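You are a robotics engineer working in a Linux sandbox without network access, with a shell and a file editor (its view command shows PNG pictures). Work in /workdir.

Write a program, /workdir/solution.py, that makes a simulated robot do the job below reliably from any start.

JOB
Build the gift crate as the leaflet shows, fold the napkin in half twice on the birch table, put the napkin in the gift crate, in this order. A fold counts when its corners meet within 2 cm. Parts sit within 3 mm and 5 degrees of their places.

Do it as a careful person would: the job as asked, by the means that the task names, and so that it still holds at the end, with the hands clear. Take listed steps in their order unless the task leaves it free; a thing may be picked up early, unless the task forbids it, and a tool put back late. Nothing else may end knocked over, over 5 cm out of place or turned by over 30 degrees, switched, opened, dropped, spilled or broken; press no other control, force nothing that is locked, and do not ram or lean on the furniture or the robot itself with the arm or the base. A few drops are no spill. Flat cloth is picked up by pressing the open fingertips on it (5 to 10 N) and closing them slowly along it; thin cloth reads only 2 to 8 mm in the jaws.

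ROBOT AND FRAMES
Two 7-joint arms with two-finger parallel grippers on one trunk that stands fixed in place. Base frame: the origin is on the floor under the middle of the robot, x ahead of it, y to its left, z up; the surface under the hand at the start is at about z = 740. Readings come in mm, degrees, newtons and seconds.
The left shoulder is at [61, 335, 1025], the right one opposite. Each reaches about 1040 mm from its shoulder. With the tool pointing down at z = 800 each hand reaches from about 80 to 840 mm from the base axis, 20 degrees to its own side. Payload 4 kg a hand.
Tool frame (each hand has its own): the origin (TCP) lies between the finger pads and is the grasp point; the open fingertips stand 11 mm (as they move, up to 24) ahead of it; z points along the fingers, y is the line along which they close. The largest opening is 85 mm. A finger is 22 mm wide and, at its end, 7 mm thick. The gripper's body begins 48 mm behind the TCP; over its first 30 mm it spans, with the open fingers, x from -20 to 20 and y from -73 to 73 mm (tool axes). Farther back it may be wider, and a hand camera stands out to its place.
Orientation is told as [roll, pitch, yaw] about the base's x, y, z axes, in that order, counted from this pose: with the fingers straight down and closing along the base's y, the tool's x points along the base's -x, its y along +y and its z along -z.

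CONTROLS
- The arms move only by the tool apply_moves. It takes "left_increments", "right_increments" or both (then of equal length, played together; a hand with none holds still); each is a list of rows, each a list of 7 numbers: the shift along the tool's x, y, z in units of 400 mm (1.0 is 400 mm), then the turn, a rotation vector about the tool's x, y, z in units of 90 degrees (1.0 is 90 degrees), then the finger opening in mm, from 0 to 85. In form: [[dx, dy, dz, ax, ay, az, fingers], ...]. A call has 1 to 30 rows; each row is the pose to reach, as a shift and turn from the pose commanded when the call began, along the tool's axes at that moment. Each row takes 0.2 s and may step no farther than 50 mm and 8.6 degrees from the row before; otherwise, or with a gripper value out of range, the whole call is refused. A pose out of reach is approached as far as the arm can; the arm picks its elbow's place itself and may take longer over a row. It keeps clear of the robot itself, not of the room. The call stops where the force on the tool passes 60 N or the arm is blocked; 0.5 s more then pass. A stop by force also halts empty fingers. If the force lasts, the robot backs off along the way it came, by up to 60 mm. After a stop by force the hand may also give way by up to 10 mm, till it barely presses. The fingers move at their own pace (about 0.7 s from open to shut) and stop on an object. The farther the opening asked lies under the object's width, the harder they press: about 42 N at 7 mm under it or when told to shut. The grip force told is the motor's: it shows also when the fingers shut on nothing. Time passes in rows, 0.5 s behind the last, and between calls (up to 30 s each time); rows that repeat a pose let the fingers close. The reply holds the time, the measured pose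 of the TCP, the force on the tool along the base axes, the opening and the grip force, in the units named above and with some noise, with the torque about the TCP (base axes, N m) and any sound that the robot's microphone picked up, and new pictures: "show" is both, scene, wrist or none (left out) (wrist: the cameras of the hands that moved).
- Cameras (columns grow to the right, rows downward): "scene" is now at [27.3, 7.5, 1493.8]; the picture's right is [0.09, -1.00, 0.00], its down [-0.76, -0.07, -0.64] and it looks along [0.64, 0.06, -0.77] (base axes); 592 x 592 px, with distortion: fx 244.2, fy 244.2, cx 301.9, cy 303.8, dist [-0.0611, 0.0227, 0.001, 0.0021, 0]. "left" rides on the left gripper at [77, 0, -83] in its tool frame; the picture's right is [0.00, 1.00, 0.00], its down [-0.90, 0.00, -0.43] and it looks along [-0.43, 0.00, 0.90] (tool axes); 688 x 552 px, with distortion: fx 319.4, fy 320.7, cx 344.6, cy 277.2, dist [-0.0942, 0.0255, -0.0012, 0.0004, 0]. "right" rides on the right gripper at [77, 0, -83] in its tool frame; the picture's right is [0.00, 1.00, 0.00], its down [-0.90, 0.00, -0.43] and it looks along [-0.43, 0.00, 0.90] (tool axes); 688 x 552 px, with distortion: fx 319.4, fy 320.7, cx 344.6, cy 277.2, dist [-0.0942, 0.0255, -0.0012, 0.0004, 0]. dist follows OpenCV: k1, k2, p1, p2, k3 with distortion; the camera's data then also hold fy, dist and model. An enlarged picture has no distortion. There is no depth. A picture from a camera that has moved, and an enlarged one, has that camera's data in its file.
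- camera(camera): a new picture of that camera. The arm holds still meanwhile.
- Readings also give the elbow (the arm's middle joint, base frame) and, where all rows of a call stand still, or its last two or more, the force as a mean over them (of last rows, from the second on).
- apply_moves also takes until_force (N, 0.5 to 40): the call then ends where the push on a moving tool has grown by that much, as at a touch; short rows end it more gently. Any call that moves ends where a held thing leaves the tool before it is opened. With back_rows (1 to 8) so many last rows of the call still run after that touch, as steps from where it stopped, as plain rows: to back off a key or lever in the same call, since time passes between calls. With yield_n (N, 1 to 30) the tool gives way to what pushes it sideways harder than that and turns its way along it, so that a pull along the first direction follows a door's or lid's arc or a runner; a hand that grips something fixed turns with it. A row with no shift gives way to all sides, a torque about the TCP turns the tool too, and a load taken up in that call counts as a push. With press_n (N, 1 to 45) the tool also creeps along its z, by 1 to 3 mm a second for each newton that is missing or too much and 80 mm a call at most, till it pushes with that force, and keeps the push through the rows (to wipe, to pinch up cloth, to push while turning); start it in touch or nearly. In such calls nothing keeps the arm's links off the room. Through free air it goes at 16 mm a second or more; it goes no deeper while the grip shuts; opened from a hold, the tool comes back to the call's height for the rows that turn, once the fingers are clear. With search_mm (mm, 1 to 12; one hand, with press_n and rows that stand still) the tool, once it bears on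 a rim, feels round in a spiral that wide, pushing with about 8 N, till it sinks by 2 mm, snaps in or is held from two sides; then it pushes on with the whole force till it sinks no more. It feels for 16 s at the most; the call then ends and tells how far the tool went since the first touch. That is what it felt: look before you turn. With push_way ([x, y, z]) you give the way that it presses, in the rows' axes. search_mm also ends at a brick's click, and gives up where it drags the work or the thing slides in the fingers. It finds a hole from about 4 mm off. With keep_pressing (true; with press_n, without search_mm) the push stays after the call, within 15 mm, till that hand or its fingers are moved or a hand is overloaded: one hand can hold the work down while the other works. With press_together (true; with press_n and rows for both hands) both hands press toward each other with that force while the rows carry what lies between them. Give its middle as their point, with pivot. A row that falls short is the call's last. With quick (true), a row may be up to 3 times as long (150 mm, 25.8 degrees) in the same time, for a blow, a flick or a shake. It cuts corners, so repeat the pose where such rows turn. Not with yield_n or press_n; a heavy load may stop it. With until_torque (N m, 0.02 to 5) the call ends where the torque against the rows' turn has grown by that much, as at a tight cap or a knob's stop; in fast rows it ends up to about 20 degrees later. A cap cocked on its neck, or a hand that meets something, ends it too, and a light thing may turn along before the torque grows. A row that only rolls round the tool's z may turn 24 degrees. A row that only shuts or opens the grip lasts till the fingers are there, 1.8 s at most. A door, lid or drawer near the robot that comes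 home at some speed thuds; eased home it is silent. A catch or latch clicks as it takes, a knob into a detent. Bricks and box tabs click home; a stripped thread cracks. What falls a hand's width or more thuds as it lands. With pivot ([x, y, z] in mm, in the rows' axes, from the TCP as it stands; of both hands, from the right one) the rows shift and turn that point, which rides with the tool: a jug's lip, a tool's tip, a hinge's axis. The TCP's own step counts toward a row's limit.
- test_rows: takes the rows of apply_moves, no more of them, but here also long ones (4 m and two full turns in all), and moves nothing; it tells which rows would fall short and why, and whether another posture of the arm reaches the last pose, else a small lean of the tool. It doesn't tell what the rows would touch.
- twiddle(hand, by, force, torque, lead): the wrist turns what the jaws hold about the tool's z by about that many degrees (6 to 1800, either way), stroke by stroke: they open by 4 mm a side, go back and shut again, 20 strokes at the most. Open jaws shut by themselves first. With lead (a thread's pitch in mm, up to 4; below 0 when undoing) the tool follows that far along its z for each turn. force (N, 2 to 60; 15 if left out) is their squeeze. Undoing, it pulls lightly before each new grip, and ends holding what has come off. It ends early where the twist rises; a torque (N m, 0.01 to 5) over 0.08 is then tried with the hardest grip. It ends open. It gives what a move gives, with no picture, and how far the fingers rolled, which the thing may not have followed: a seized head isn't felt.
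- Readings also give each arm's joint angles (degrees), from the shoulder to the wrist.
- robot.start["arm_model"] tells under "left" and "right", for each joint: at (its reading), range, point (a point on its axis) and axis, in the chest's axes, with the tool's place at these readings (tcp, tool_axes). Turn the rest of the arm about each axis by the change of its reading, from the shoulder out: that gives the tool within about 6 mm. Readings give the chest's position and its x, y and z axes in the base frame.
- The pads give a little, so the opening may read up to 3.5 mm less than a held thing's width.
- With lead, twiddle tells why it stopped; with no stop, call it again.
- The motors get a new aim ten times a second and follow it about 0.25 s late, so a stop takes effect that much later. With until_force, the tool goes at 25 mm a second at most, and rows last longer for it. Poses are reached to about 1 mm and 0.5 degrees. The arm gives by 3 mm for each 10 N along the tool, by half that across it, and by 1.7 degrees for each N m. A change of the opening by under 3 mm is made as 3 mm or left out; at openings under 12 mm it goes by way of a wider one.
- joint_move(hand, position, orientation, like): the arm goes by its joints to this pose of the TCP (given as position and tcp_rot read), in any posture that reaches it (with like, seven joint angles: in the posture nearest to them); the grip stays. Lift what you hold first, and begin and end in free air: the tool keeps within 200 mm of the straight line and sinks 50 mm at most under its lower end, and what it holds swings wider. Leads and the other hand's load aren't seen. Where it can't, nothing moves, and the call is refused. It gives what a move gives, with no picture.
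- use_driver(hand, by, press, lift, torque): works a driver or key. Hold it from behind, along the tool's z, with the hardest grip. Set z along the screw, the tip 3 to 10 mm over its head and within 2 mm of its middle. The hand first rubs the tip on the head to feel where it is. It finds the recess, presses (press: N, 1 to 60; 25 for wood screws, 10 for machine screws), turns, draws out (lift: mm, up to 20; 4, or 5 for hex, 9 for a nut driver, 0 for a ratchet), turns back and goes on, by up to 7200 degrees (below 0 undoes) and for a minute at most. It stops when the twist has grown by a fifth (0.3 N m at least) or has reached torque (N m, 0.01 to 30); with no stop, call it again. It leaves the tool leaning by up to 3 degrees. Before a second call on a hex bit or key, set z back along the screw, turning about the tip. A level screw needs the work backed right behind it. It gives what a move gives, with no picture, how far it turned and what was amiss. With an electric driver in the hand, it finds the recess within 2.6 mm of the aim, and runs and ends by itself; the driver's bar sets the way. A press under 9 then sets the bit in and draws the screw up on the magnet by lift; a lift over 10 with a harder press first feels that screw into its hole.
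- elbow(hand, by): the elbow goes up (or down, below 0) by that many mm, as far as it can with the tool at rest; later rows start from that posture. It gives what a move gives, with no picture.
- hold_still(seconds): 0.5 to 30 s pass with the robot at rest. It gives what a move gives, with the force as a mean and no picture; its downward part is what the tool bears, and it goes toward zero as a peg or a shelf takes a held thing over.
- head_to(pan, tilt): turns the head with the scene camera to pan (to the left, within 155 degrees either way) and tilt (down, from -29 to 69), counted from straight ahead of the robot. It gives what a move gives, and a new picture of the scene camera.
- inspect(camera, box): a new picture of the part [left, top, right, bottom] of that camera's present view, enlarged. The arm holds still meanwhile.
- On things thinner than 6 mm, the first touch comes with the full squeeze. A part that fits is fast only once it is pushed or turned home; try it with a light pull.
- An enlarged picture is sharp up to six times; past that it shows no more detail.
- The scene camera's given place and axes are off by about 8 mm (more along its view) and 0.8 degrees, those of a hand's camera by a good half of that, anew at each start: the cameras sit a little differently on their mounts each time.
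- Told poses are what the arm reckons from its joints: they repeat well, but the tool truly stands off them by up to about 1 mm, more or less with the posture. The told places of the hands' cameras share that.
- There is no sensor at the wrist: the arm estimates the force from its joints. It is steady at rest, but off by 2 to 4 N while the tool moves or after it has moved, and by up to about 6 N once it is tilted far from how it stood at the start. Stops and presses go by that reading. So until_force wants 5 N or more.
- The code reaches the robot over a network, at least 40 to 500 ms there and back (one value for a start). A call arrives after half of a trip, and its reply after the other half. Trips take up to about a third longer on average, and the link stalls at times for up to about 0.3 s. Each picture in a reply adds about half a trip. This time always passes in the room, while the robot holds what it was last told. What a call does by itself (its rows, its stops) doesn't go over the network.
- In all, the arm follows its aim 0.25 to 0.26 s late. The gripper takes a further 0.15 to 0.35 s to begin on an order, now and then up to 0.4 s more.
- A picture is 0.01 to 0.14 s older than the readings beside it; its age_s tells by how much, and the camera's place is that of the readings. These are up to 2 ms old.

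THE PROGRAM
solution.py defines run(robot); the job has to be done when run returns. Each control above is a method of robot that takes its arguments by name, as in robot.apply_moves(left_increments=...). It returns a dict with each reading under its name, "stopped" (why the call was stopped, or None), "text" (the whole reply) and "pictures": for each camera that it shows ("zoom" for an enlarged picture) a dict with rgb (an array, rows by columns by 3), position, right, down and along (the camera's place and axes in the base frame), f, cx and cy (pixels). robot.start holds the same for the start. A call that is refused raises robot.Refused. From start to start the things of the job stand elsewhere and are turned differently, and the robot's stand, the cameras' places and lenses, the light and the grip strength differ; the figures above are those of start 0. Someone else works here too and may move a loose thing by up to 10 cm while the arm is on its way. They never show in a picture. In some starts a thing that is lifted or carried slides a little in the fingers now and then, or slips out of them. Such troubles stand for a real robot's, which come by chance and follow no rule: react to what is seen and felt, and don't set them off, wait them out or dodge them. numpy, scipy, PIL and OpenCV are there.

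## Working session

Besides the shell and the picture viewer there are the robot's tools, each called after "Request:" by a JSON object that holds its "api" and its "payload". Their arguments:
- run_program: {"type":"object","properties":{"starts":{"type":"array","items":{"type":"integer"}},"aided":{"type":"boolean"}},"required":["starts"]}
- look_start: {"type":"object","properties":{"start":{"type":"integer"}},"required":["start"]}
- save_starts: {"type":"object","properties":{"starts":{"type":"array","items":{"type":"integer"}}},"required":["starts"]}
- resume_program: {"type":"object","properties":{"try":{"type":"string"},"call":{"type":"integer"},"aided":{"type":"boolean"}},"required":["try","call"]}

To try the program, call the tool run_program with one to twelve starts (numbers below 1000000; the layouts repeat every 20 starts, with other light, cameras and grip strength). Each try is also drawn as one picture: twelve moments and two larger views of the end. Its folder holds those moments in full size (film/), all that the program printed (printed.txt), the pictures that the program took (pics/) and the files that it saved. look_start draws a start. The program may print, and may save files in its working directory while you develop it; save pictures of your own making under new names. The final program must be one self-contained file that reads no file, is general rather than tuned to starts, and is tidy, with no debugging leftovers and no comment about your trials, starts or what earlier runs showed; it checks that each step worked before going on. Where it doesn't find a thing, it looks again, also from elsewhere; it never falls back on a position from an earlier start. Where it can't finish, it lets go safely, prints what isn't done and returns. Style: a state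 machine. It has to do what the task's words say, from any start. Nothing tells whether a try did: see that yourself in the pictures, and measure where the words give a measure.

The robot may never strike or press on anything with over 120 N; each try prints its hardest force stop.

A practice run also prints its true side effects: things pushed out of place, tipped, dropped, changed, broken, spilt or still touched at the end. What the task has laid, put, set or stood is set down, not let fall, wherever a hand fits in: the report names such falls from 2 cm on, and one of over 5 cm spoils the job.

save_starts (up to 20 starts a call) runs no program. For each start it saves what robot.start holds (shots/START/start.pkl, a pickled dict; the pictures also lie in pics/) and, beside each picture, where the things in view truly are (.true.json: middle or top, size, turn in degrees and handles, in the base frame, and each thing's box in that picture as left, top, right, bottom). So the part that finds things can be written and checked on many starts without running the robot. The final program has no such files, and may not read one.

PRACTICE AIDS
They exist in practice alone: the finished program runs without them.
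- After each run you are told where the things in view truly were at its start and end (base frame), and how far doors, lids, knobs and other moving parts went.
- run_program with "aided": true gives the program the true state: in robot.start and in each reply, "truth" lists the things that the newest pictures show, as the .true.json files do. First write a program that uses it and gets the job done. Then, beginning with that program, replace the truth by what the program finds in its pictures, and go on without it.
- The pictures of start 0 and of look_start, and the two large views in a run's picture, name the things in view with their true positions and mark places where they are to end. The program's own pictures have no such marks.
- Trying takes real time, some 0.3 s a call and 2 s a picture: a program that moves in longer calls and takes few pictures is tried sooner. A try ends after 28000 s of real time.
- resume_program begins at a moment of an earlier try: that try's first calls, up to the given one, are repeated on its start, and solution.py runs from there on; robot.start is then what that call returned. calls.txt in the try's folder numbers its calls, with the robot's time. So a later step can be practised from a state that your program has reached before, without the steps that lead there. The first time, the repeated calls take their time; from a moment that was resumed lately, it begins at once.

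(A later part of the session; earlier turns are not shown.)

Request:
{"api": "run_program", "payload": {"starts": [292,293,294,295,296,297,298,299,287,300,302,303], "aided": true}}

```text
start 292: the program ran to its end; ended at 803 s after 463 calls; force stops 0; side effects: gift napkin on the floor; picture: runs/136_start292/film.png
truly, at the start (base frame, mm): gift crate middle [473.0, -202.0, 770.0], turned -87.0 degrees; purple slat middle [287.0, -407.0, 752.0], turned -96.0 degrees; purple slat middle [334.0, -470.0, 752.0], turned -90.0 degrees; orange slat middle [762.0, -470.0, 744.0], turned 105.0 degrees; orange slat middle [547.0, -470.0, 752.0], turned -90.0 degrees; purple slat middle [369.0, -472.0, 752.0], turned -90.0 degrees; purple slat middle [405.0, -468.0, 752.0], turned -90.0 degrees; orange slat middle [582.0, -472.0, 752.0], turned -90.0 degrees; orange slat middle [618.0, -468.0, 752.0], turned -90.0 degrees; purple slat middle [440.0, -470.0, 752.0], turned -90.0 degrees; purple slat middle [476.0, -472.0, 752.0], turned -90.0 degrees; napkin middle [661.0, 291.0, 759.0], its own corners [[573.0, 373.0, 745.0], [594.0, 192.0, 756.0], [748.0, 205.0, 745.0], [732.0, 386.0, 745.0]], 30% lying open; birch table top [548.0, -50.0, 740.0], turned -90.0 degrees; gift crate top [473.0, -202.0, 751.0], turned -87.0 degrees; slat board middle [458.0, -470.0, 744.0], turned -90.0 degrees; crate leaflet middle [723.0, -96.0, 873.0], turned -92.0 degrees
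truly, at the end (base frame, mm): gift crate middle [473.0, -202.0, 770.0], turned -87.0 degrees; purple slat middle [369.0, -208.0, 791.0], turned -87.0 degrees; purple slat middle [578.0, -197.0, 791.0], turned -87.0 degrees; orange slat middle [478.0, -306.0, 782.0], turned 3.0 degrees; orange slat middle [467.0, -98.0, 764.0], turned -177.0 degrees; purple slat middle [369.0, -208.0, 773.0], turned -87.0 degrees; purple slat middle [577.0, -197.0, 773.0], turned -87.0 degrees; orange slat middle [478.0, -306.0, 764.0], turned -177.0 degrees; orange slat middle [468.0, -99.0, 782.0], turned -177.0 degrees; purple slat middle [577.0, -196.0, 755.0], turned -87.0 degrees; purple slat middle [370.0, -208.0, 755.0], turned -87.0 degrees; napkin middle [290.0, 231.0, 9.0], its own corners [[336.0, 336.0, 1.0], [240.0, 48.0, 2.0], [421.0, 116.0, 1.0], [317.0, 394.0, 1.0]], 47% lying open; birch table top [548.0, -50.0, 740.0], turned -90.0 degrees; gift crate top [473.0, -202.0, 751.0], turned -87.0 degrees; slat board middle [458.0, -470.0, 744.0], turned -90.0 degrees; napkin tray middle [665.0, 291.0, 748.0], turned -82.0 degrees
Not finished: the napkin's corners lie too close together; 10 of 10 slats are in place.

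start 293: the program ran to its end; ended at 720 s after 441 calls; force stops 0; side effects: none; picture: runs/136_start293/film.png
truly, at the start (base frame, mm): gift crate middle [437.0, -53.0, 770.0], turned -92.0 degrees; purple slat middle [298.0, -445.0, 752.0], turned -91.0 degrees; purple slat middle [334.0, -370.0, 752.0], turned -90.0 degrees; orange slat middle [511.0, -368.0, 752.0], turned -90.0 degrees; orange slat middle [547.0, -370.0, 752.0], turned -90.0 degrees; purple slat middle [369.0, -372.0, 752.0], turned -90.0 degrees; purple slat middle [405.0, -368.0, 752.0], turned -90.0 degrees; orange slat middle [582.0, -372.0, 752.0], turned -90.0 degrees; orange slat middle [626.0, -350.0, 752.0], turned 93.0 degrees; purple slat middle [440.0, -370.0, 752.0], turned -90.0 degrees; purple slat middle [476.0, -372.0, 752.0], turned -90.0 degrees; napkin middle [700.0, 406.0, 759.0], its own corners [[664.0, 521.0, 745.0], [593.0, 354.0, 756.0], [733.0, 289.0, 745.0], [809.0, 453.0, 745.0]], 30% lying open; birch table top [548.0, 50.0, 740.0], turned -90.0 degrees; gift crate top [437.0, -53.0, 751.0], turned -92.0 degrees; slat board middle [458.0, -370.0, 744.0], turned -90.0 degrees; crate leaflet middle [714.0, 4.0, 873.0], turned -93.0 degrees
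truly, at the end (base frame, mm): gift crate middle [438.0, -54.0, 770.0], turned -92.0 degrees; purple slat middle [542.0, -56.0, 791.0], turned -92.0 degrees; purple slat middle [334.0, -51.0, 791.0], turned -92.0 degrees; orange slat middle [441.0, 50.0, 764.0], turned 178.0 degrees; orange slat middle [435.0, -157.0, 764.0], turned 178.0 degrees; purple slat middle [543.0, -56.0, 773.0], turned -92.0 degrees; purple slat middle [335.0, -51.0, 773.0], turned -92.0 degrees; orange slat middle [441.0, 50.0, 782.0], turned 179.0 degrees; orange slat middle [436.0, -158.0, 782.0], turned -2.0 degrees; purple slat middle [542.0, -56.0, 755.0], turned -92.0 degrees; purple slat middle [334.0, -51.0, 755.0], turned -92.0 degrees; napkin middle [700.0, 406.0, 759.0], its own corners [[664.0, 521.0, 745.0], [593.0, 354.0, 756.0], [733.0, 289.0, 745.0], [809.0, 453.0, 745.0]], 30% lying open; birch table top [548.0, 50.0, 740.0], turned -90.0 degrees; gift crate top [438.0, -54.0, 751.0], turned -92.0 degrees; crate leaflet middle [714.0, 4.0, 873.0], turned -93.0 degrees; slat board middle [458.0, -370.0, 744.0], turned -90.0 degrees
Not finished: get_to_know keeps failing; 10 of 10 slats are in place.

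start 294: the program ran to its end; ended at 731 s after 483 calls; force stops 0; side effects: none; picture: runs/136_start294/film.png
truly, at the start (base frame, mm): gift crate middle [502.0, -185.0, 770.0], turned -80.0 degrees; purple slat middle [348.0, -468.0, 752.0], turned -90.0 degrees; purple slat middle [384.0, -470.0, 752.0], turned -90.0 degrees; orange slat middle [561.0, -468.0, 752.0], turned -90.0 degrees; orange slat middle [597.0, -470.0, 752.0], turned -90.0 degrees; purple slat middle [419.0, -472.0, 752.0], turned -90.0 degrees; purple slat middle [455.0, -468.0, 752.0], turned -90.0 degrees; orange slat middle [733.0, -479.0, 744.0], turned -98.0 degrees; orange slat middle [668.0, -468.0, 752.0], turned -90.0 degrees; purple slat middle [490.0, -470.0, 752.0], turned -90.0 degrees; purple slat middle [526.0, -472.0, 752.0], turned -90.0 degrees; napkin middle [757.0, 267.0, 759.0], its own corners [[659.0, 336.0, 745.0], [704.0, 160.0, 756.0], [855.0, 194.0, 745.0], [815.0, 371.0, 745.0]], 30% lying open; birch table top [598.0, -50.0, 740.0], turned -90.0 degrees; gift crate top [502.0, -185.0, 751.0], turned -80.0 degrees; slat board middle [508.0, -470.0, 744.0], turned -90.0 degrees; crate leaflet middle [766.0, -105.0, 873.0], turned -91.0 degrees
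truly, at the end (base frame, mm): gift crate middle [501.0, -185.0, 770.0], turned -80.0 degrees; purple slat middle [399.0, -204.0, 791.0], turned -80.0 degrees; purple slat middle [604.0, -167.0, 791.0], turned -80.0 degrees; orange slat middle [483.0, -83.0, 764.0], turned -170.0 degrees; orange slat middle [520.0, -288.0, 764.0], turned -170.0 degrees; purple slat middle [399.0, -204.0, 773.0], turned -80.0 degrees; purple slat middle [604.0, -166.0, 773.0], turned -80.0 degrees; orange slat middle [520.0, -288.0, 782.0], turned -170.0 degrees; orange slat middle [483.0, -83.0, 782.0], turned -170.0 degrees; purple slat middle [604.0, -166.0, 755.0], turned -80.0 degrees; purple slat middle [399.0, -204.0, 755.0], turned -80.0 degrees; napkin middle [501.0, -174.0, 754.0], its own corners [[558.0, -83.0, 753.0], [564.0, -81.0, 754.0], [553.0, -83.0, 754.0], [555.0, -87.0, 752.0]], 27% lying open; birch table top [598.0, -50.0, 740.0], turned -90.0 degrees; gift crate top [501.0, -185.0, 751.0], turned -80.0 degrees; crate leaflet middle [766.0, -105.0, 873.0], turned -91.0 degrees; slat board middle [508.0, -470.0, 744.0], turned -90.0 degrees
The crate is built and the folded napkin lies in it.

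start 295: the program ran to its end; ended at 661 s after 438 calls; force stops 0; side effects: none; picture: runs/136_start295/film.png
truly, at the start (base frame, mm): gift crate middle [433.0, -24.0, 770.0], turned -87.0 degrees; purple slat middle [302.0, -312.0, 752.0], turned -93.0 degrees; purple slat middle [337.0, -316.0, 752.0], turned -93.0 degrees; orange slat middle [514.0, -323.0, 752.0], turned -93.0 degrees; orange slat middle [550.0, -326.0, 752.0], turned -93.0 degrees; purple slat middle [372.0, -320.0, 752.0], turned -93.0 degrees; purple slat middle [408.0, -317.0, 752.0], turned -93.0 degrees; orange slat middle [585.0, -330.0, 752.0], turned -93.0 degrees; orange slat middle [655.0, -403.0, 749.0], turned -78.0 degrees; purple slat middle [443.0, -321.0, 752.0], turned -93.0 degrees; purple slat middle [479.0, -325.0, 752.0], turned -93.0 degrees; napkin middle [700.0, 444.0, 759.0], its own corners [[596.0, 503.0, 745.0], [657.0, 332.0, 756.0], [804.0, 379.0, 745.0], [748.0, 552.0, 745.0]], 30% lying open; birch table top [548.0, 100.0, 740.0], turned -90.0 degrees; gift crate top [433.0, -24.0, 751.0], turned -87.0 degrees; slat board middle [461.0, -322.0, 744.0], turned -93.0 degrees; crate leaflet middle [726.0, 44.0, 873.0], turned -91.0 degrees
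truly, at the end (base frame, mm): gift crate middle [433.0, -24.0, 770.0], turned -87.0 degrees; purple slat middle [330.0, -29.0, 791.0], turned -87.0 degrees; purple slat middle [538.0, -18.0, 791.0], turned -87.0 degrees; orange slat middle [428.0, 80.0, 764.0], turned -177.0 degrees; orange slat middle [439.0, -128.0, 764.0], turned -177.0 degrees; purple slat middle [537.0, -18.0, 773.0], turned -87.0 degrees; purple slat middle [329.0, -29.0, 773.0], turned -87.0 degrees; orange slat middle [428.0, 80.0, 782.0], turned -177.0 degrees; orange slat middle [439.0, -128.0, 782.0], turned -177.0 degrees; purple slat middle [537.0, -18.0, 755.0], turned -87.0 degrees; purple slat middle [330.0, -29.0, 755.0], turned -87.0 degrees; napkin middle [700.0, 444.0, 759.0], its own corners [[596.0, 503.0, 745.0], [657.0, 332.0, 756.0], [804.0, 379.0, 745.0], [748.0, 552.0, 745.0]], 30% lying open; birch table top [548.0, 100.0, 740.0], turned -90.0 degrees; gift crate top [433.0, -24.0, 751.0], turned -87.0 degrees; crate leaflet middle [726.0, 44.0, 873.0], turned -91.0 degrees; slat board middle [461.0, -322.0, 744.0], turned -93.0 degrees
Not finished: get_to_know keeps failing; 10 of 10 slats are in place.

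start 296: the program ran to its end; ended at 763 s after 441 calls; force stops 0; side effects: none; picture: runs/136_start296/film.png
truly, at the start (base frame, mm): gift crate middle [396.0, -196.0, 770.0], turned -86.0 degrees; purple slat middle [248.0, -468.0, 752.0], turned -90.0 degrees; purple slat middle [284.0, -470.0, 752.0], turned -90.0 degrees; orange slat middle [461.0, -468.0, 752.0], turned -90.0 degrees; orange slat middle [497.0, -470.0, 752.0], turned -90.0 degrees; purple slat middle [319.0, -472.0, 752.0], turned -90.0 degrees; purple slat middle [355.0, -468.0, 752.0], turned -90.0 degrees; orange slat middle [532.0, -472.0, 752.0], turned -90.0 degrees; orange slat middle [643.0, -469.0, 749.0], turned 128.0 degrees; purple slat middle [390.0, -470.0, 752.0], turned -90.0 degrees; purple slat middle [426.0, -472.0, 752.0], turned -90.0 degrees; napkin middle [638.0, 325.0, 759.0], its own corners [[566.0, 421.0, 745.0], [554.0, 240.0, 756.0], [708.0, 225.0, 745.0], [725.0, 406.0, 745.0]], 30% lying open; birch table top [498.0, -50.0, 740.0], turned -90.0 degrees; gift crate top [396.0, -196.0, 751.0], turned -86.0 degrees; slat board middle [408.0, -470.0, 744.0], turned -90.0 degrees; crate leaflet middle [657.0, -97.0, 873.0], turned -94.0 degrees
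truly, at the end (base frame, mm): gift crate middle [396.0, -196.0, 770.0], turned -86.0 degrees; purple slat middle [292.0, -204.0, 791.0], turned 94.0 degrees; purple slat middle [499.0, -188.0, 791.0], turned -86.0 degrees; orange slat middle [388.0, -92.0, 764.0], turned -176.0 degrees; orange slat middle [403.0, -299.0, 764.0], turned -176.0 degrees; purple slat middle [293.0, -204.0, 773.0], turned -86.0 degrees; purple slat middle [500.0, -188.0, 773.0], turned -86.0 degrees; orange slat middle [389.0, -93.0, 782.0], turned -176.0 degrees; orange slat middle [404.0, -299.0, 782.0], turned 4.0 degrees; purple slat middle [500.0, -188.0, 755.0], turned -86.0 degrees; purple slat middle [292.0, -204.0, 755.0], turned -86.0 degrees; napkin middle [638.0, 325.0, 759.0], its own corners [[566.0, 421.0, 745.0], [554.0, 240.0, 756.0], [708.0, 225.0, 745.0], [725.0, 406.0, 745.0]], 30% lying open; birch table top [498.0, -50.0, 740.0], turned -90.0 degrees; gift crate top [396.0, -196.0, 751.0], turned -86.0 degrees; crate leaflet middle [657.0, -97.0, 873.0], turned -94.0 degrees; slat board middle [408.0, -470.0, 744.0], turned -90.0 degrees
Not finished: get_to_know keeps failing; 10 of 10 slats are in place.

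start 297: the program ran to its end; ended at 884 s after 472 calls; force stops 0; side effects: none; picture: runs/136_start297/film.png
truly, at the start (base frame, mm): gift crate middle [406.0, -103.0, 770.0], turned -93.0 degrees; purple slat middle [252.0, -412.0, 752.0], turned -90.0 degrees; purple slat middle [287.0, -414.0, 752.0], turned -90.0 degrees; orange slat middle [465.0, -413.0, 752.0], turned -90.0 degrees; orange slat middle [500.0, -415.0, 752.0], turned -90.0 degrees; purple slat middle [323.0, -416.0, 752.0], turned -90.0 degrees; purple slat middle [358.0, -412.0, 752.0], turned -90.0 degrees; orange slat middle [536.0, -417.0, 752.0], turned -90.0 degrees; orange slat middle [571.0, -413.0, 752.0], turned -90.0 degrees; purple slat middle [394.0, -414.0, 752.0], turned -90.0 degrees; purple slat middle [429.0, -417.0, 752.0], turned -90.0 degrees; napkin middle [630.0, 402.0, 759.0], its own corners [[590.0, 515.0, 745.0], [524.0, 346.0, 756.0], [666.0, 286.0, 745.0], [737.0, 453.0, 745.0]], 30% lying open; birch table top [498.0, 0.0, 740.0], turned -90.0 degrees; gift crate top [406.0, -103.0, 751.0], turned -93.0 degrees; crate leaflet middle [646.0, -44.0, 873.0], turned -89.0 degrees; slat board middle [412.0, -414.0, 744.0], turned -90.0 degrees
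truly, at the end (base frame, mm): gift crate middle [407.0, -104.0, 770.0], turned -93.0 degrees; purple slat middle [303.0, -99.0, 791.0], turned 87.0 degrees; purple slat middle [510.0, -108.0, 791.0], turned 87.0 degrees; orange slat middle [412.0, 0.0, 764.0], turned 177.0 degrees; orange slat middle [402.0, -207.0, 764.0], turned 177.0 degrees; purple slat middle [303.0, -98.0, 773.0], turned -93.0 degrees; purple slat middle [511.0, -109.0, 773.0], turned -93.0 degrees; orange slat middle [411.0, 1.0, 782.0], turned 177.0 degrees; orange slat middle [401.0, -208.0, 782.0], turned 177.0 degrees; purple slat middle [303.0, -99.0, 755.0], turned -93.0 degrees; purple slat middle [511.0, -109.0, 755.0], turned -93.0 degrees; napkin middle [630.0, 402.0, 759.0], its own corners [[590.0, 515.0, 745.0], [524.0, 346.0, 756.0], [666.0, 286.0, 745.0], [737.0, 453.0, 745.0]], 30% lying open; birch table top [498.0, 0.0, 740.0], turned -90.0 degrees; gift crate top [407.0, -104.0, 751.0], turned -93.0 degrees; crate leaflet middle [646.0, -44.0, 873.0], turned -89.0 degrees; slat board middle [412.0, -414.0, 744.0], turned -90.0 degrees
Not finished: get_to_know keeps failing; 10 of 10 slats are in place.

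start 298: the program ran to its end; ended at 602 s after 394 calls; force stops 0; side effects: none; picture: runs/136_start298/film.png
truly, at the start (base frame, mm): gift crate middle [508.0, -194.0, 770.0], turned -94.0 degrees; purple slat middle [347.0, -391.0, 752.0], turned 91.0 degrees; purple slat middle [384.0, -470.0, 752.0], turned -90.0 degrees; orange slat middle [561.0, -468.0, 752.0], turned -90.0 degrees; orange slat middle [597.0, -470.0, 752.0], turned -90.0 degrees; purple slat middle [419.0, -472.0, 752.0], turned -90.0 degrees; purple slat middle [455.0, -468.0, 752.0], turned -90.0 degrees; orange slat middle [632.0, -472.0, 752.0], turned -90.0 degrees; orange slat middle [668.0, -468.0, 752.0], turned -90.0 degrees; purple slat middle [490.0, -470.0, 752.0], turned -90.0 degrees; purple slat middle [526.0, -472.0, 752.0], turned -90.0 degrees; napkin middle [756.0, 280.0, 759.0], its own corners [[660.0, 352.0, 745.0], [700.0, 174.0, 756.0], [852.0, 204.0, 745.0], [817.0, 382.0, 745.0]], 30% lying open; birch table top [598.0, -50.0, 740.0], turned -90.0 degrees; gift crate top [508.0, -194.0, 751.0], turned -94.0 degrees; slat board middle [508.0, -470.0, 744.0], turned -90.0 degrees; crate leaflet middle [766.0, -102.0, 873.0], turned -94.0 degrees
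truly, at the end (base frame, mm): gift crate middle [509.0, -194.0, 770.0], turned -94.0 degrees; purple slat middle [405.0, -187.0, 791.0], turned 86.0 degrees; purple slat middle [613.0, -202.0, 791.0], turned -94.0 degrees; orange slat middle [517.0, -90.0, 764.0], turned 176.0 degrees; orange slat middle [502.0, -298.0, 764.0], turned 176.0 degrees; purple slat middle [405.0, -187.0, 773.0], turned -94.0 degrees; purple slat middle [613.0, -202.0, 773.0], turned -94.0 degrees; orange slat middle [517.0, -90.0, 782.0], turned 176.0 degrees; orange slat middle [501.0, -298.0, 782.0], turned 176.0 degrees; purple slat middle [613.0, -202.0, 755.0], turned -94.0 degrees; purple slat middle [405.0, -187.0, 755.0], turned -94.0 degrees; napkin middle [500.0, 233.0, 743.0], its own corners [[423.0, 391.0, 744.0], [435.0, 75.0, 742.0], [421.0, 75.0, 741.0], [428.0, 396.0, 743.0]], 52% lying open; birch table top [598.0, -50.0, 740.0], turned -90.0 degrees; gift crate top [509.0, -194.0, 751.0], turned -94.0 degrees; slat board middle [508.0, -470.0, 744.0], turned -90.0 degrees; napkin tray middle [758.0, 279.0, 748.0], turned -76.0 degrees
Not finished: the half is untidy; 10 of 10 slats are in place.

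start 299: the program ran to its end; ended at 864 s after 484 calls; force stops 0; side effects: none; picture: runs/136_start299/film.png
truly, at the start (base frame, mm): gift crate middle [451.0, -59.0, 770.0], turned -77.0 degrees; purple slat middle [298.0, -368.0, 752.0], turned -90.0 degrees; purple slat middle [334.0, -370.0, 752.0], turned -90.0 degrees; orange slat middle [511.0, -368.0, 752.0], turned -90.0 degrees; orange slat middle [547.0, -370.0, 752.0], turned -90.0 degrees; purple slat middle [369.0, -372.0, 752.0], turned -90.0 degrees; purple slat middle [405.0, -368.0, 752.0], turned -90.0 degrees; orange slat middle [739.0, -351.0, 744.0], turned 67.0 degrees; orange slat middle [602.0, -467.0, 752.0], turned 78.0 degrees; purple slat middle [440.0, -370.0, 752.0], turned -90.0 degrees; purple slat middle [476.0, -372.0, 752.0], turned -90.0 degrees; napkin middle [723.0, 342.0, 759.0], its own corners [[662.0, 445.0, 745.0], [630.0, 266.0, 756.0], [782.0, 235.0, 745.0], [818.0, 413.0, 745.0]], 30% lying open; birch table top [548.0, 50.0, 740.0], turned -90.0 degrees; gift crate top [451.0, -59.0, 751.0], turned -77.0 degrees; slat board middle [458.0, -370.0, 744.0], turned -90.0 degrees; crate leaflet middle [713.0, -3.0, 873.0], turned -87.0 degrees
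truly, at the end (base frame, mm): gift crate middle [451.0, -59.0, 770.0], turned -77.0 degrees; purple slat middle [350.0, -83.0, 791.0], turned 103.0 degrees; purple slat middle [553.0, -35.0, 791.0], turned -77.0 degrees; orange slat middle [427.0, 42.0, 764.0], turned -167.0 degrees; orange slat middle [475.0, -161.0, 764.0], turned -167.0 degrees; purple slat middle [350.0, -83.0, 773.0], turned -77.0 degrees; purple slat middle [552.0, -35.0, 773.0], turned -77.0 degrees; orange slat middle [475.0, -161.0, 782.0], turned 13.0 degrees; orange slat middle [427.0, 43.0, 782.0], turned 13.0 degrees; purple slat middle [553.0, -35.0, 755.0], turned -77.0 degrees; purple slat middle [350.0, -83.0, 755.0], turned -77.0 degrees; napkin middle [469.0, -47.0, 759.0], its own corners [[498.0, 47.0, 752.0], [511.0, 49.0, 753.0], [507.0, 39.0, 758.0], [492.0, 45.0, 752.0]], 21% lying open; birch table top [548.0, 50.0, 740.0], turned -90.0 degrees; gift crate top [451.0, -59.0, 751.0], turned -77.0 degrees; crate leaflet middle [713.0, -3.0, 873.0], turned -87.0 degrees; slat board middle [458.0, -370.0, 744.0], turned -90.0 degrees
The crate is built and the folded napkin lies in it.

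start 287: the program ran to its end; ended at 912 s after 496 calls; force stops 0; side effects: none; picture: runs/136_start287/film.png
truly, at the start (base frame, mm): gift crate middle [413.0, -169.0, 770.0], turned -100.0 degrees; purple slat middle [248.0, -468.0, 752.0], turned -90.0 degrees; purple slat middle [284.0, -470.0, 752.0], turned -90.0 degrees; orange slat middle [461.0, -468.0, 752.0], turned -90.0 degrees; orange slat middle [497.0, -470.0, 752.0], turned -90.0 degrees; purple slat middle [324.0, -441.0, 752.0], turned 91.0 degrees; purple slat middle [355.0, -468.0, 752.0], turned -90.0 degrees; orange slat middle [698.0, -494.0, 744.0], turned 104.0 degrees; orange slat middle [541.0, -529.0, 752.0], turned 93.0 degrees; purple slat middle [390.0, -470.0, 752.0], turned -90.0 degrees; purple slat middle [426.0, -472.0, 752.0], turned -90.0 degrees; napkin middle [675.0, 279.0, 759.0], its own corners [[599.0, 372.0, 745.0], [594.0, 191.0, 756.0], [748.0, 182.0, 745.0], [759.0, 363.0, 745.0]], 30% lying open; birch table top [498.0, -50.0, 740.0], turned -90.0 degrees; gift crate top [413.0, -169.0, 751.0], turned -100.0 degrees; slat board middle [408.0, -470.0, 744.0], turned -90.0 degrees; crate leaflet middle [667.0, -96.0, 873.0], turned -91.0 degrees
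truly, at the end (base frame, mm): gift crate middle [413.0, -169.0, 770.0], turned -101.0 degrees; purple slat middle [311.0, -150.0, 791.0], turned -100.0 degrees; purple slat middle [516.0, -187.0, 791.0], turned -101.0 degrees; orange slat middle [433.0, -66.0, 764.0], turned 169.0 degrees; orange slat middle [394.0, -271.0, 764.0], turned 170.0 degrees; purple slat middle [311.0, -149.0, 773.0], turned 80.0 degrees; purple slat middle [515.0, -187.0, 773.0], turned -101.0 degrees; orange slat middle [395.0, -271.0, 782.0], turned -11.0 degrees; orange slat middle [433.0, -67.0, 782.0], turned -11.0 degrees; purple slat middle [516.0, -188.0, 755.0], turned -101.0 degrees; purple slat middle [311.0, -150.0, 755.0], turned -101.0 degrees; napkin middle [433.0, -162.0, 760.0], its own corners [[502.0, -90.0, 753.0], [508.0, -94.0, 753.0], [500.0, -101.0, 759.0], [497.0, -89.0, 752.0]], 20% lying open; birch table top [498.0, -50.0, 740.0], turned -90.0 degrees; gift crate top [413.0, -169.0, 751.0], turned -101.0 degrees; crate leaflet middle [667.0, -96.0, 873.0], turned -91.0 degrees; slat board middle [408.0, -470.0, 744.0], turned -90.0 degrees
The crate is built and the folded napkin lies in it.

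start 300: the program ran to its end; ended at 773 s after 479 calls; force stops 0; side effects: none; picture: runs/136_start300/film.png
truly, at the start (base frame, mm): gift crate middle [453.0, -53.0, 770.0], turned -102.0 degrees; purple slat middle [298.0, -368.0, 752.0], turned -90.0 degrees; purple slat middle [334.0, -370.0, 752.0], turned -90.0 degrees; orange slat middle [511.0, -368.0, 752.0], turned -90.0 degrees; orange slat middle [547.0, -370.0, 752.0], turned -90.0 degrees; purple slat middle [369.0, -372.0, 752.0], turned -90.0 degrees; purple slat middle [405.0, -368.0, 752.0], turned -90.0 degrees; orange slat middle [582.0, -372.0, 752.0], turned -90.0 degrees; orange slat middle [780.0, -375.0, 744.0], turned -71.0 degrees; purple slat middle [440.0, -370.0, 752.0], turned -90.0 degrees; purple slat middle [476.0, -372.0, 752.0], turned -90.0 degrees; napkin middle [671.0, 378.0, 759.0], its own corners [[612.0, 483.0, 745.0], [576.0, 305.0, 756.0], [726.0, 270.0, 745.0], [768.0, 447.0, 745.0]], 30% lying open; birch table top [548.0, 50.0, 740.0], turned -90.0 degrees; gift crate top [453.0, -53.0, 751.0], turned -102.0 degrees; crate leaflet middle [725.0, 7.0, 873.0], turned -91.0 degrees; slat board middle [458.0, -370.0, 744.0], turned -90.0 degrees
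truly, at the end (base frame, mm): gift crate middle [454.0, -53.0, 770.0], turned -101.0 degrees; purple slat middle [353.0, -32.0, 791.0], turned -101.0 degrees; purple slat middle [556.0, -74.0, 791.0], turned -101.0 degrees; orange slat middle [475.0, 49.0, 764.0], turned 169.0 degrees; orange slat middle [433.0, -155.0, 764.0], turned 169.0 degrees; purple slat middle [556.0, -74.0, 773.0], turned -102.0 degrees; purple slat middle [353.0, -33.0, 773.0], turned -101.0 degrees; orange slat middle [475.0, 49.0, 782.0], turned 169.0 degrees; orange slat middle [434.0, -155.0, 782.0], turned 169.0 degrees; purple slat middle [353.0, -33.0, 755.0], turned -101.0 degrees; purple slat middle [556.0, -74.0, 755.0], turned -101.0 degrees; napkin middle [462.0, -41.0, 755.0], its own corners [[553.0, 20.0, 753.0], [557.0, 12.0, 754.0], [545.0, 16.0, 761.0], [552.0, 20.0, 752.0]], 26% lying open; birch table top [548.0, 50.0, 740.0], turned -90.0 degrees; gift crate top [454.0, -53.0, 751.0], turned -101.0 degrees; crate leaflet middle [725.0, 7.0, 873.0], turned -91.0 degrees; slat board middle [458.0, -370.0, 744.0], turned -90.0 degrees
The crate is built and the folded napkin lies in it.

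start 302: the program ran to its end; ended at 816 s after 516 calls; force stops 0; side effects: none; picture: runs/136_start302/film.png
truly, at the start (base frame, mm): gift crate middle [412.0, -24.0, 770.0], turned -102.0 degrees; purple slat middle [248.0, -318.0, 752.0], turned -90.0 degrees; purple slat middle [284.0, -320.0, 752.0], turned -90.0 degrees; orange slat middle [461.0, -318.0, 752.0], turned -90.0 degrees; orange slat middle [673.0, -325.0, 744.0], turned 87.0 degrees; purple slat middle [319.0, -322.0, 752.0], turned -90.0 degrees; purple slat middle [355.0, -318.0, 752.0], turned -90.0 degrees; orange slat middle [532.0, -322.0, 752.0], turned -90.0 degrees; orange slat middle [568.0, -318.0, 752.0], turned -90.0 degrees; purple slat middle [390.0, -320.0, 752.0], turned -90.0 degrees; purple slat middle [426.0, -322.0, 752.0], turned -90.0 degrees; napkin middle [661.0, 436.0, 759.0], its own corners [[597.0, 538.0, 745.0], [570.0, 358.0, 756.0], [722.0, 331.0, 745.0], [754.0, 509.0, 745.0]], 30% lying open; birch table top [498.0, 100.0, 740.0], turned -90.0 degrees; gift crate top [412.0, -24.0, 751.0], turned -102.0 degrees; crate leaflet middle [676.0, 55.0, 873.0], turned -90.0 degrees; slat board middle [408.0, -320.0, 744.0], turned -90.0 degrees
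truly, at the end (base frame, mm): gift crate middle [412.0, -24.0, 770.0], turned -102.0 degrees; purple slat middle [310.0, -1.0, 791.0], turned 78.0 degrees; purple slat middle [514.0, -45.0, 791.0], turned -102.0 degrees; orange slat middle [434.0, 79.0, 764.0], turned 168.0 degrees; orange slat middle [391.0, -125.0, 782.0], turned -12.0 degrees; purple slat middle [310.0, -2.0, 773.0], turned -102.0 degrees; purple slat middle [514.0, -45.0, 773.0], turned -102.0 degrees; orange slat middle [390.0, -125.0, 764.0], turned 168.0 degrees; orange slat middle [433.0, 78.0, 782.0], turned 168.0 degrees; purple slat middle [310.0, -3.0, 755.0], turned -102.0 degrees; purple slat middle [514.0, -45.0, 755.0], turned -102.0 degrees; napkin middle [422.0, -14.0, 757.0], its own corners [[501.0, 57.0, 753.0], [508.0, 53.0, 754.0], [499.0, 51.0, 758.0], [497.0, 55.0, 752.0]], 25% lying open; birch table top [498.0, 100.0, 740.0], turned -90.0 degrees; gift crate top [412.0, -24.0, 751.0], turned -102.0 degrees; crate leaflet middle [676.0, 55.0, 873.0], turned -90.0 degrees; slat board middle [408.0, -320.0, 744.0], turned -90.0 degrees
The crate is built and the folded napkin lies in it.

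start 303: the program ran to its end; ended at 916 s after 585 calls; force stops 0; side effects: none; picture: runs/136_start303/film.png
truly, at the start (base frame, mm): gift crate middle [391.0, -134.0, 770.0], turned -84.0 degrees; purple slat middle [248.0, -418.0, 752.0], turned -90.0 degrees; purple slat middle [284.0, -420.0, 752.0], turned -90.0 degrees; orange slat middle [461.0, -418.0, 752.0], turned -90.0 degrees; orange slat middle [497.0, -420.0, 752.0], turned -90.0 degrees; purple slat middle [319.0, -422.0, 752.0], turned -90.0 degrees; purple slat middle [355.0, -418.0, 752.0], turned -90.0 degrees; orange slat middle [532.0, -422.0, 752.0], turned -90.0 degrees; orange slat middle [685.0, -449.0, 744.0], turned -71.0 degrees; purple slat middle [390.0, -420.0, 752.0], turned -90.0 degrees; purple slat middle [426.0, -422.0, 752.0], turned -90.0 degrees; napkin middle [671.0, 365.0, 759.0], its own corners [[601.0, 463.0, 745.0], [585.0, 281.0, 756.0], [739.0, 264.0, 745.0], [760.0, 444.0, 745.0]], 30% lying open; birch table top [498.0, 0.0, 740.0], turned -90.0 degrees; gift crate top [391.0, -134.0, 751.0], turned -84.0 degrees; slat board middle [408.0, -420.0, 744.0], turned -90.0 degrees; crate leaflet middle [649.0, -48.0, 873.0], turned -90.0 degrees
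truly, at the end (base frame, mm): gift crate middle [390.0, -134.0, 770.0], turned -84.0 degrees; purple slat middle [287.0, -144.0, 791.0], turned 96.0 degrees; purple slat middle [493.0, -123.0, 791.0], turned 96.0 degrees; orange slat middle [379.0, -30.0, 764.0], turned -174.0 degrees; orange slat middle [400.0, -237.0, 764.0], turned -174.0 degrees; purple slat middle [494.0, -123.0, 773.0], turned -84.0 degrees; purple slat middle [287.0, -144.0, 773.0], turned -84.0 degrees; orange slat middle [380.0, -30.0, 782.0], turned -174.0 degrees; orange slat middle [400.0, -236.0, 782.0], turned -174.0 degrees; purple slat middle [286.0, -145.0, 755.0], turned -84.0 degrees; purple slat middle [493.0, -123.0, 755.0], turned -84.0 degrees; napkin middle [399.0, -124.0, 757.0], its own corners [[450.0, -33.0, 753.0], [461.0, -34.0, 753.0], [449.0, -38.0, 757.0], [448.0, -34.0, 752.0]], 25% lying open; birch table top [498.0, 0.0, 740.0], turned -90.0 degrees; gift crate top [390.0, -134.0, 751.0], turned -84.0 degrees; crate leaflet middle [649.0, -48.0, 873.0], turned -90.0 degrees; slat board middle [408.0, -420.0, 744.0], turned -90.0 degrees
The crate is built and the folded napkin lies in it.
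```

```bash
cd /workdir && grep -H '^mount L' runs/13[46]_*/log.txt | cut -c6-110; sed -n 80,230p src/c_crate.py
```

```text
134_start280/log.txt:mount L [-3.66 -0.06 -4.11 -0.03 -0.05 -0.07] 0.2693780842253801
134_start281/log.txt:mount L [-1.01  4.32 -6.71 -0.33 -0.06 -0.07] 1.2923678591864132
134_start281/log.txt:mount L [-1.26  4.12 -6.86 -0.35 -0.02 -0.06] 0.39106942526561284
134_start282/log.txt:mount L [-1.7   3.14  5.13 -0.06  0.11  0.02] 0.24723657256013354
134_start283/log.txt:mount L [-2.78 -4.72  6.67  0.37  0.17 -0.17] 0.25837435096601524
134_start284/log.txt:mount L [ -4.65  -1.68 -11.31  -0.1    0.01  -0.15] 0.3234506511851265
134_start285/log.txt:mount L [ 2.54 -3.36 -2.57 -0.06 -0.46  0.12] 4.074281061322054
134_start285/log.txt:mount L [ 1.98 -3.12 -2.5  -0.01 -0.41  0.18] 0.7196104991083345
134_start286/log.txt:mount L [3.59 2.87 2.09 0.03 0.54 0.11] 0.27243816835358814
134_start288/log.txt:mount L [2.   2.09 7.93 0.26 0.2  0.04] 0.29498846063998485
134_start289/log.txt:mount L [-1.39  4.27 -0.32 -0.38  0.13  0.1 ] 0.23730949524323108
134_start290/log.txt:mount L [2.65 2.96 3.76 0.16 0.08 0.19] 0.3222153958865732
134_start291/log.txt:mount L [ -2.49   0.23 -12.27   0.3    0.33   0.5 ] 0.41689623237755313
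136_start287/log.txt:mount L [-0.96  1.52 -2.92 -0.01  0.2  -0.19] 0.4229360113978302
136_start292/log.txt:mount L [ 3.24 -0.57 -4.35  0.    0.15 -0.2 ] 0.6300736428274618
136_start293/log.txt:mount L [ 0.79  4.38 -0.74 -0.1   0.24  0.1 ] 8.133237825486873
136_start293/log.txt:mount L [ 1.39  4.73 -0.67 -0.06  0.15  0.11] 2.485101039289887
136_start293/log.txt:mount L [ 1.18  4.37 -0.71 -0.09  0.18  0.1 ] 6.039056225153075
136_start293/log.txt:mount L [ 0.85  4.81 -0.61 -0.06  0.24  0.07] 5.976145574053874
136_start293/log.txt:mount L [ 0.73  4.52 -0.7  -0.07  0.24  0.06] 6.079270085789737
136_start293/log.txt:mount L [ 1.14  4.24 -0.91 -0.17  0.2   0.08] 1.2122068047931123
136_start293/log.txt:mount L [ 0.97  4.46 -0.69 -0.1   0.21  0.14] 3.1857064843695184
136_start293/log.txt:mount L [ 0.57  4.63 -0.54 -0.05  0.27  0.1 ] 6.065876016272213
136_start294/log.txt:mount L [ 3.05  0.92  6.14  0.05 -0.56 -0.27] 0.31671107098882345
136_start295/log.txt:mount L [ 3.05  0.84  0.5   0.44 -0.28  0.13] 7.2045623262859735
136_start295/log.txt:mount L [ 2.09 -0.69  0.29  0.21 -0.16  0.21] 5.243454832998623
136_start295/log.txt:mount L [ 3.04  1.15  0.64  0.51 -0.24  0.14] 7.282649044323932
136_start295/log.txt:mount L [ 2.82  0.98  0.53  0.48 -0.2   0.08] 5.092572843393363
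136_start295/log.txt:mount L [ 3.    1.12  0.63  0.48 -0.25  0.11] 5.195717847761443
136_start295/log.txt:mount L [ 3.14  1.02  0.64  0.47 -0.26  0.09] 7.032328962431137
136_start295/log.txt:mount L [ 3.12  0.7   0.48  0.42 -0.26  0.09] 7.546218490862131
136_start295/log.txt:mount L [ 2.93  0.75  0.54  0.43 -0.24  0.14] 7.390197809312944
136_start296/log.txt:mount L [-3.24  4.4  -7.01 -0.25  0.04 -0.  ] 4.869320042670125
136_start296/log.txt:mount L [-3.3   4.22 -7.15 -0.24  0.06  0.04] 5.097895783699542
136_start296/log.txt:mount L [-3.09  4.05 -7.23 -0.3   0.04 -0.04] 4.862190872408689
136_start296/log.txt:mount L [-3.25  4.29 -7.07 -0.26  0.07 -0.02] 6.516348173622404
136_start296/log.txt:mount L [-3.07  4.34 -7.12 -0.24  0.05 -0.03] 4.955564325287817
136_start296/log.txt:mount L [-3.48  4.52 -7.   -0.21  0.11 -0.03] 5.162199904640396
136_start296/log.txt:mount L [-3.21  4.29 -6.88 -0.23  0.07 -0.04] 6.435318691052132
136_start296/log.txt:mount L [-3.11  4.33 -6.99 -0.22  0.07 -0.04] 6.400208550684155
136_start297/log.txt:mount L [ 5.09  4.97  0.12  0.13 -0.14  0.23] 7.175034857513609
136_start297/log.txt:mount L [ 5.02  5.17  0.21  0.18 -0.12  0.26] 9.426614919289989
136_start297/log.txt:mount L [ 5.04  5.54  0.39  0.26 -0.15  0.28] 7.118151790745159
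136_start297/log.txt:mount L [ 4.57  5.04  0.22  0.17 -0.07  0.33] 7.1644659160218325
136_start297/log.txt:mount L [ 4.86  5.46  0.43  0.26 -0.12  0.3 ] 7.022681937138934
136_start297/log.txt:mount L [ 4.44  5.53  0.3   0.24 -0.04  0.31] 7.099457847090697
136_start297/log.txt:mount L [ 4.69  5.64  0.41  0.25 -0.09  0.3 ] 9.230260801753246
136_start297/log.txt:mount L [ 4.57  5.35  0.34  0.2  -0.07  0.31] 7.511195180968556
136_start298/log.txt:mount L [ -1.74   0.97 -11.51   0.01   0.27  -0.11] 0.5587710671408459
136_start299/log.txt:mount L [-2.88 -1.87 -1.1  -0.21  0.42  0.19] 0.3647059325407227
136_start300/log.txt:mount L [-3.63  2.22 -8.46 -0.01  0.06  0.27] 0.3035252260899455
136_start302/log.txt:mount L [ 1.72  1.2  -8.41 -0.01  0.08  0.26] 0.39461023319533695
136_start303/log.txt:mount L [-4.85 -5.59 -9.86 -0.25 -0.01  0.13] 3.5864705491571556
136_start303/log.txt:mount L [-5.12 -5.06 -9.64 -0.12  0.01  0.08] 1.3494925628957688
136_start303/log.txt:mount L [-4.99 -5.36 -9.7  -0.19 -0.    0.1 ] 1.0831249084409436
        points.append(foot + side * PEG_RADIUS * aside + UP * heights)
        tangents.append(np.tile(UP, (len(heights), 1)))
    return np.concatenate(points), np.concatenate(tangents)


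def peg_in_hole(view, foot, slat_top):
    """How well the picture shows a peg's tip standing out of a slat."""
    points, tangents = peg_outline(view, foot, min(slat_top - foot[2], PEG_HEIGHT - PEG_TAPER - 2))
    return float(view.outline_fit(points, tangents, square_of_shifts(5, 0.5), 0.03).max())


def fit_crate(views, crate, built, reach, pegs):
    """The crate's exact pose from its pegs, within reach (mm) of a guess, and each peg's fit."""
    covered = SLAT_HEIGHT * ((built + 1) // 2)
    maps = []
    for k in pegs:
        foot = crate.pegs()[k]
        tip = foot + UP * PEG_HEIGHT
        for view in views:
            if view.shows(np.array([tip, foot + UP * covered]), 6).all():
                span = np.ceil(1.6 * reach / view.mm_per_pixel(tip))
                step = max(0.5, span / 30)
                fits = view.outline_fit(*peg_outline(view, foot, covered), square_of_shifts(span, step), 0.03)
                maps.append((k, view, span, step, fits))
    if not maps:
        return crate, np.zeros(len(pegs))
    arms = crate.pegs() - crate.middle

    def peg_fits(changes):
        found = np.zeros((4, len(changes)))
        for k, view, span, step, fits in maps:
            tip = crate.pegs()[k] + UP * PEG_HEIGHT
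            moved = changes * [1, 1, 0] + changes[:, 2:] * unit(np.cross(UP, arms[k]))
            cells = (view.project(tip + moved) - view.project(tip) + span) / step
            found[k] += ndimage.map_coordinates(fits, cells.T, order=1) / sum(m[0] == k for m in maps)
        return found

    change = np.zeros(3)
    for span, step in ((reach, max(0.4, reach / 16)), (0.7, 0.1)):
        changes = change + np.array(list(itertools.product(np.arange(-span, span + step / 2, step), repeat=3)))
        change = changes[np.argmax(peg_fits(changes).sum(0))]
    yaw = crate.yaw + np.degrees(change[2] / np.linalg.norm(arms[0]))
    return Crate(crate.middle + change * [1, 1, 0], yaw), peg_fits(change[None])[list(pegs), 0]


def see_peg_tip(view, guess, reach):
    """Pixel of the pale spot that a peg's tip makes in the finished crate's upper slat."""
    grid = Grid(guess - reach - 8, guess + reach + 8, guess[2], 0.5)
    purple = np.clip(view.tints(grid.points)[1], -0.2, 0.5)
    round_it = np.min([slid_mean(purple, arc * 5.5 / grid.step) for arc in np.split(SPOKES, 5)], 0)
    spots = round_it - ndimage.gaussian_filter(purple, 1.5 / grid.step)
    rough = grid.point(peak(spots))
    weights = np.maximum(round_it.flat[spots.argmax()] - purple, 0) * (np.linalg.norm(grid.points - rough, axis=-1) < 4.5)
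    return view.project(np.average(grid.points.reshape(-1, 3), 0, weights.ravel() + 1e-9))


def calibrate_on_pegs(views, crate):
    """A camera's mount error from pictures of the finished crate, and how far (pixels) the pegs then stray."""
    values = np.zeros(10)

    def tips(values):
        return Crate(crate.middle + values[6:9], crate.yaw + values[9]).pegs() + UP * (PEG_HEIGHT - 2.5)

    for reach in (18, 5):
        pixels = np.array([[see_peg_tip(view, tip, reach) for tip in tips(values)] for view in views])

        def errors(values):
            for view in views:
                view.set_mount(values[:6])
            missed = [view.project(tips(values)) for view in views] - pixels
            return np.concatenate([missed.ravel(), values / [15, 15, 15, 2, 2, 2, 3, 3, 2, 1]])

        values = optimize.least_squares(errors, values, loss="cauchy", f_scale=reach / 8).x
    dbg('pegs', values)
    return values[:6], float(np.percentile(abs(errors(values)[:-10]), 75))


def slat_sits(view, place):
    """Whether a slat shows at its place, and not farther out as it would if it sat higher."""
    along = np.linspace(-85, 85, 18)[:, None]
    away = np.sign((place.middle - view.position) @ place.axes()[:, 1])
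    upon = paint(view, place.points(along, [-4.0, 0.0, 4.0]), place.colour)
    beyond = paint(view, place.points(along, away * (SLAT_WIDTH / 2 + 3)), place.colour)
    return upon.mean(0).min() > 0.6 and beyond.mean() < 0.3


# ---------------------------------------------------------------- the leaflet, which stands in the way

STAND_WIDTH, STAND_DEPTH, STAND_HEIGHT = 420.0, 193.0, 265.0
UP_FACE = unit([STAND_DEPTH / 2, 0, STAND_HEIGHT])

# Balls (x, y, z, radius in the tool's frame) that take in the gripper, its camera and the wrist.
HAND_BALLS = np.array([[0, 0, 0, 25], [0, -43, -62, 23], [0, 43, -62, 23], [77, 0, -95, 30],
                       [0, 0, -120, 48], [0, 0, -200, 48], [0, 0, -290, 50]], float)


class Stand:
    """The leaflet, which stands like a tent: the right end of its front foot, and its turn."""

    def __init__(self, corner, yaw):
        self.corner, self.axes = np.array(corner, float), turn(UP, yaw)

    def gap_to(self, points):
        x, y, z = np.moveaxis((points - self.corner) @ self.axes, -1, 0)
        out, up = unit([STAND_HEIGHT, STAND_DEPTH / 2])
        face = np.maximum((abs(x - STAND_DEPTH / 2) - STAND_DEPTH / 2) * out + z * up, z - STAND_HEIGHT)
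        return np.hypot(np.maximum(face, 0), np.maximum(abs(y - STAND_WIDTH / 2) - STAND_WIDTH / 2, 0))

    def gap_to_hand(self, position, axes, balls=HAND_BALLS):
        return float((self.gap_to(position + balls[:, :3] @ axes.T) - balls[:, 3]).min())

    def in_front(self, position, room=140.0):
        """The nearest point with that much room to the line of the front foot."""
        return position - self.axes[:, 0] * max(0.0, (position - self.corner) @ self.axes[:, 0] + room)


def paper(red, blue):
    return ramp(abs(red), 0.17, 0.11) * ramp(abs(blue), 0.18, 0.11)


def find_stand(views, table_z):
    """The leaflet by its lower and right edges, where paper meets wood, and by its print; with the fit (up to 1)."""
    feet = np.linspace(15, STAND_WIDTH / 2, 8)[:, None] * [0, 1, 0]
    sides = np.linspace(12, 100, 6)[:, None] * UP_FACE
    face = (sides[:, None] + feet).reshape(-1, 3)
    best = np.array([640.0, -220.0, 0.0])
    for span, step, yaws, margin in ((210, 7, np.arange(-15, 16, 3.0), 9), (12, 1.5, np.arange(-3, 3.1, 0.75), 3)):
        on_paper = np.concatenate([feet + margin * UP_FACE, sides + [0, margin, 0]])
        on_wood = np.concatenate([feet - [margin, 0, 0], sides - [0, margin, 0]])
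        corners = Grid(best - span, best + span, table_z, step).points.reshape(-1, 1, 3)
        fits = np.zeros((len(yaws), len(corners)))
        for fit, yaw in zip(fits, best[2] + yaws):
            inner, outer, print_ = (corners + points @ turn(UP, yaw).T for points in (on_paper, on_wood, face))
            edges = inked = 0.0
            for view in views:
                (red, blue), (_, wood_blue) = view.tints(inner), view.tints(outer)
                edges = np.maximum(edges, ramp(blue - wood_blue, 0.03, 0.2) * paper(red, blue) * view.shows(inner))
                inked = np.maximum(inked, ((1 - paper(*view.tints(print_))) * view.shows(print_)).mean(1))
            fit += np.sqrt(edges[:, :len(feet)].mean(1) * edges[:, len(feet):].mean(1)) * ramp(inked, 0.05, 0.2)
        k, c = np.unravel_index(np.argmax(fits), fits.shape)
        best = np.array([*corners[c, 0, :2], best[2] + yaws[k]])
    return Stand(at_height(best, table_z), best[2]), float(fits.max())
```

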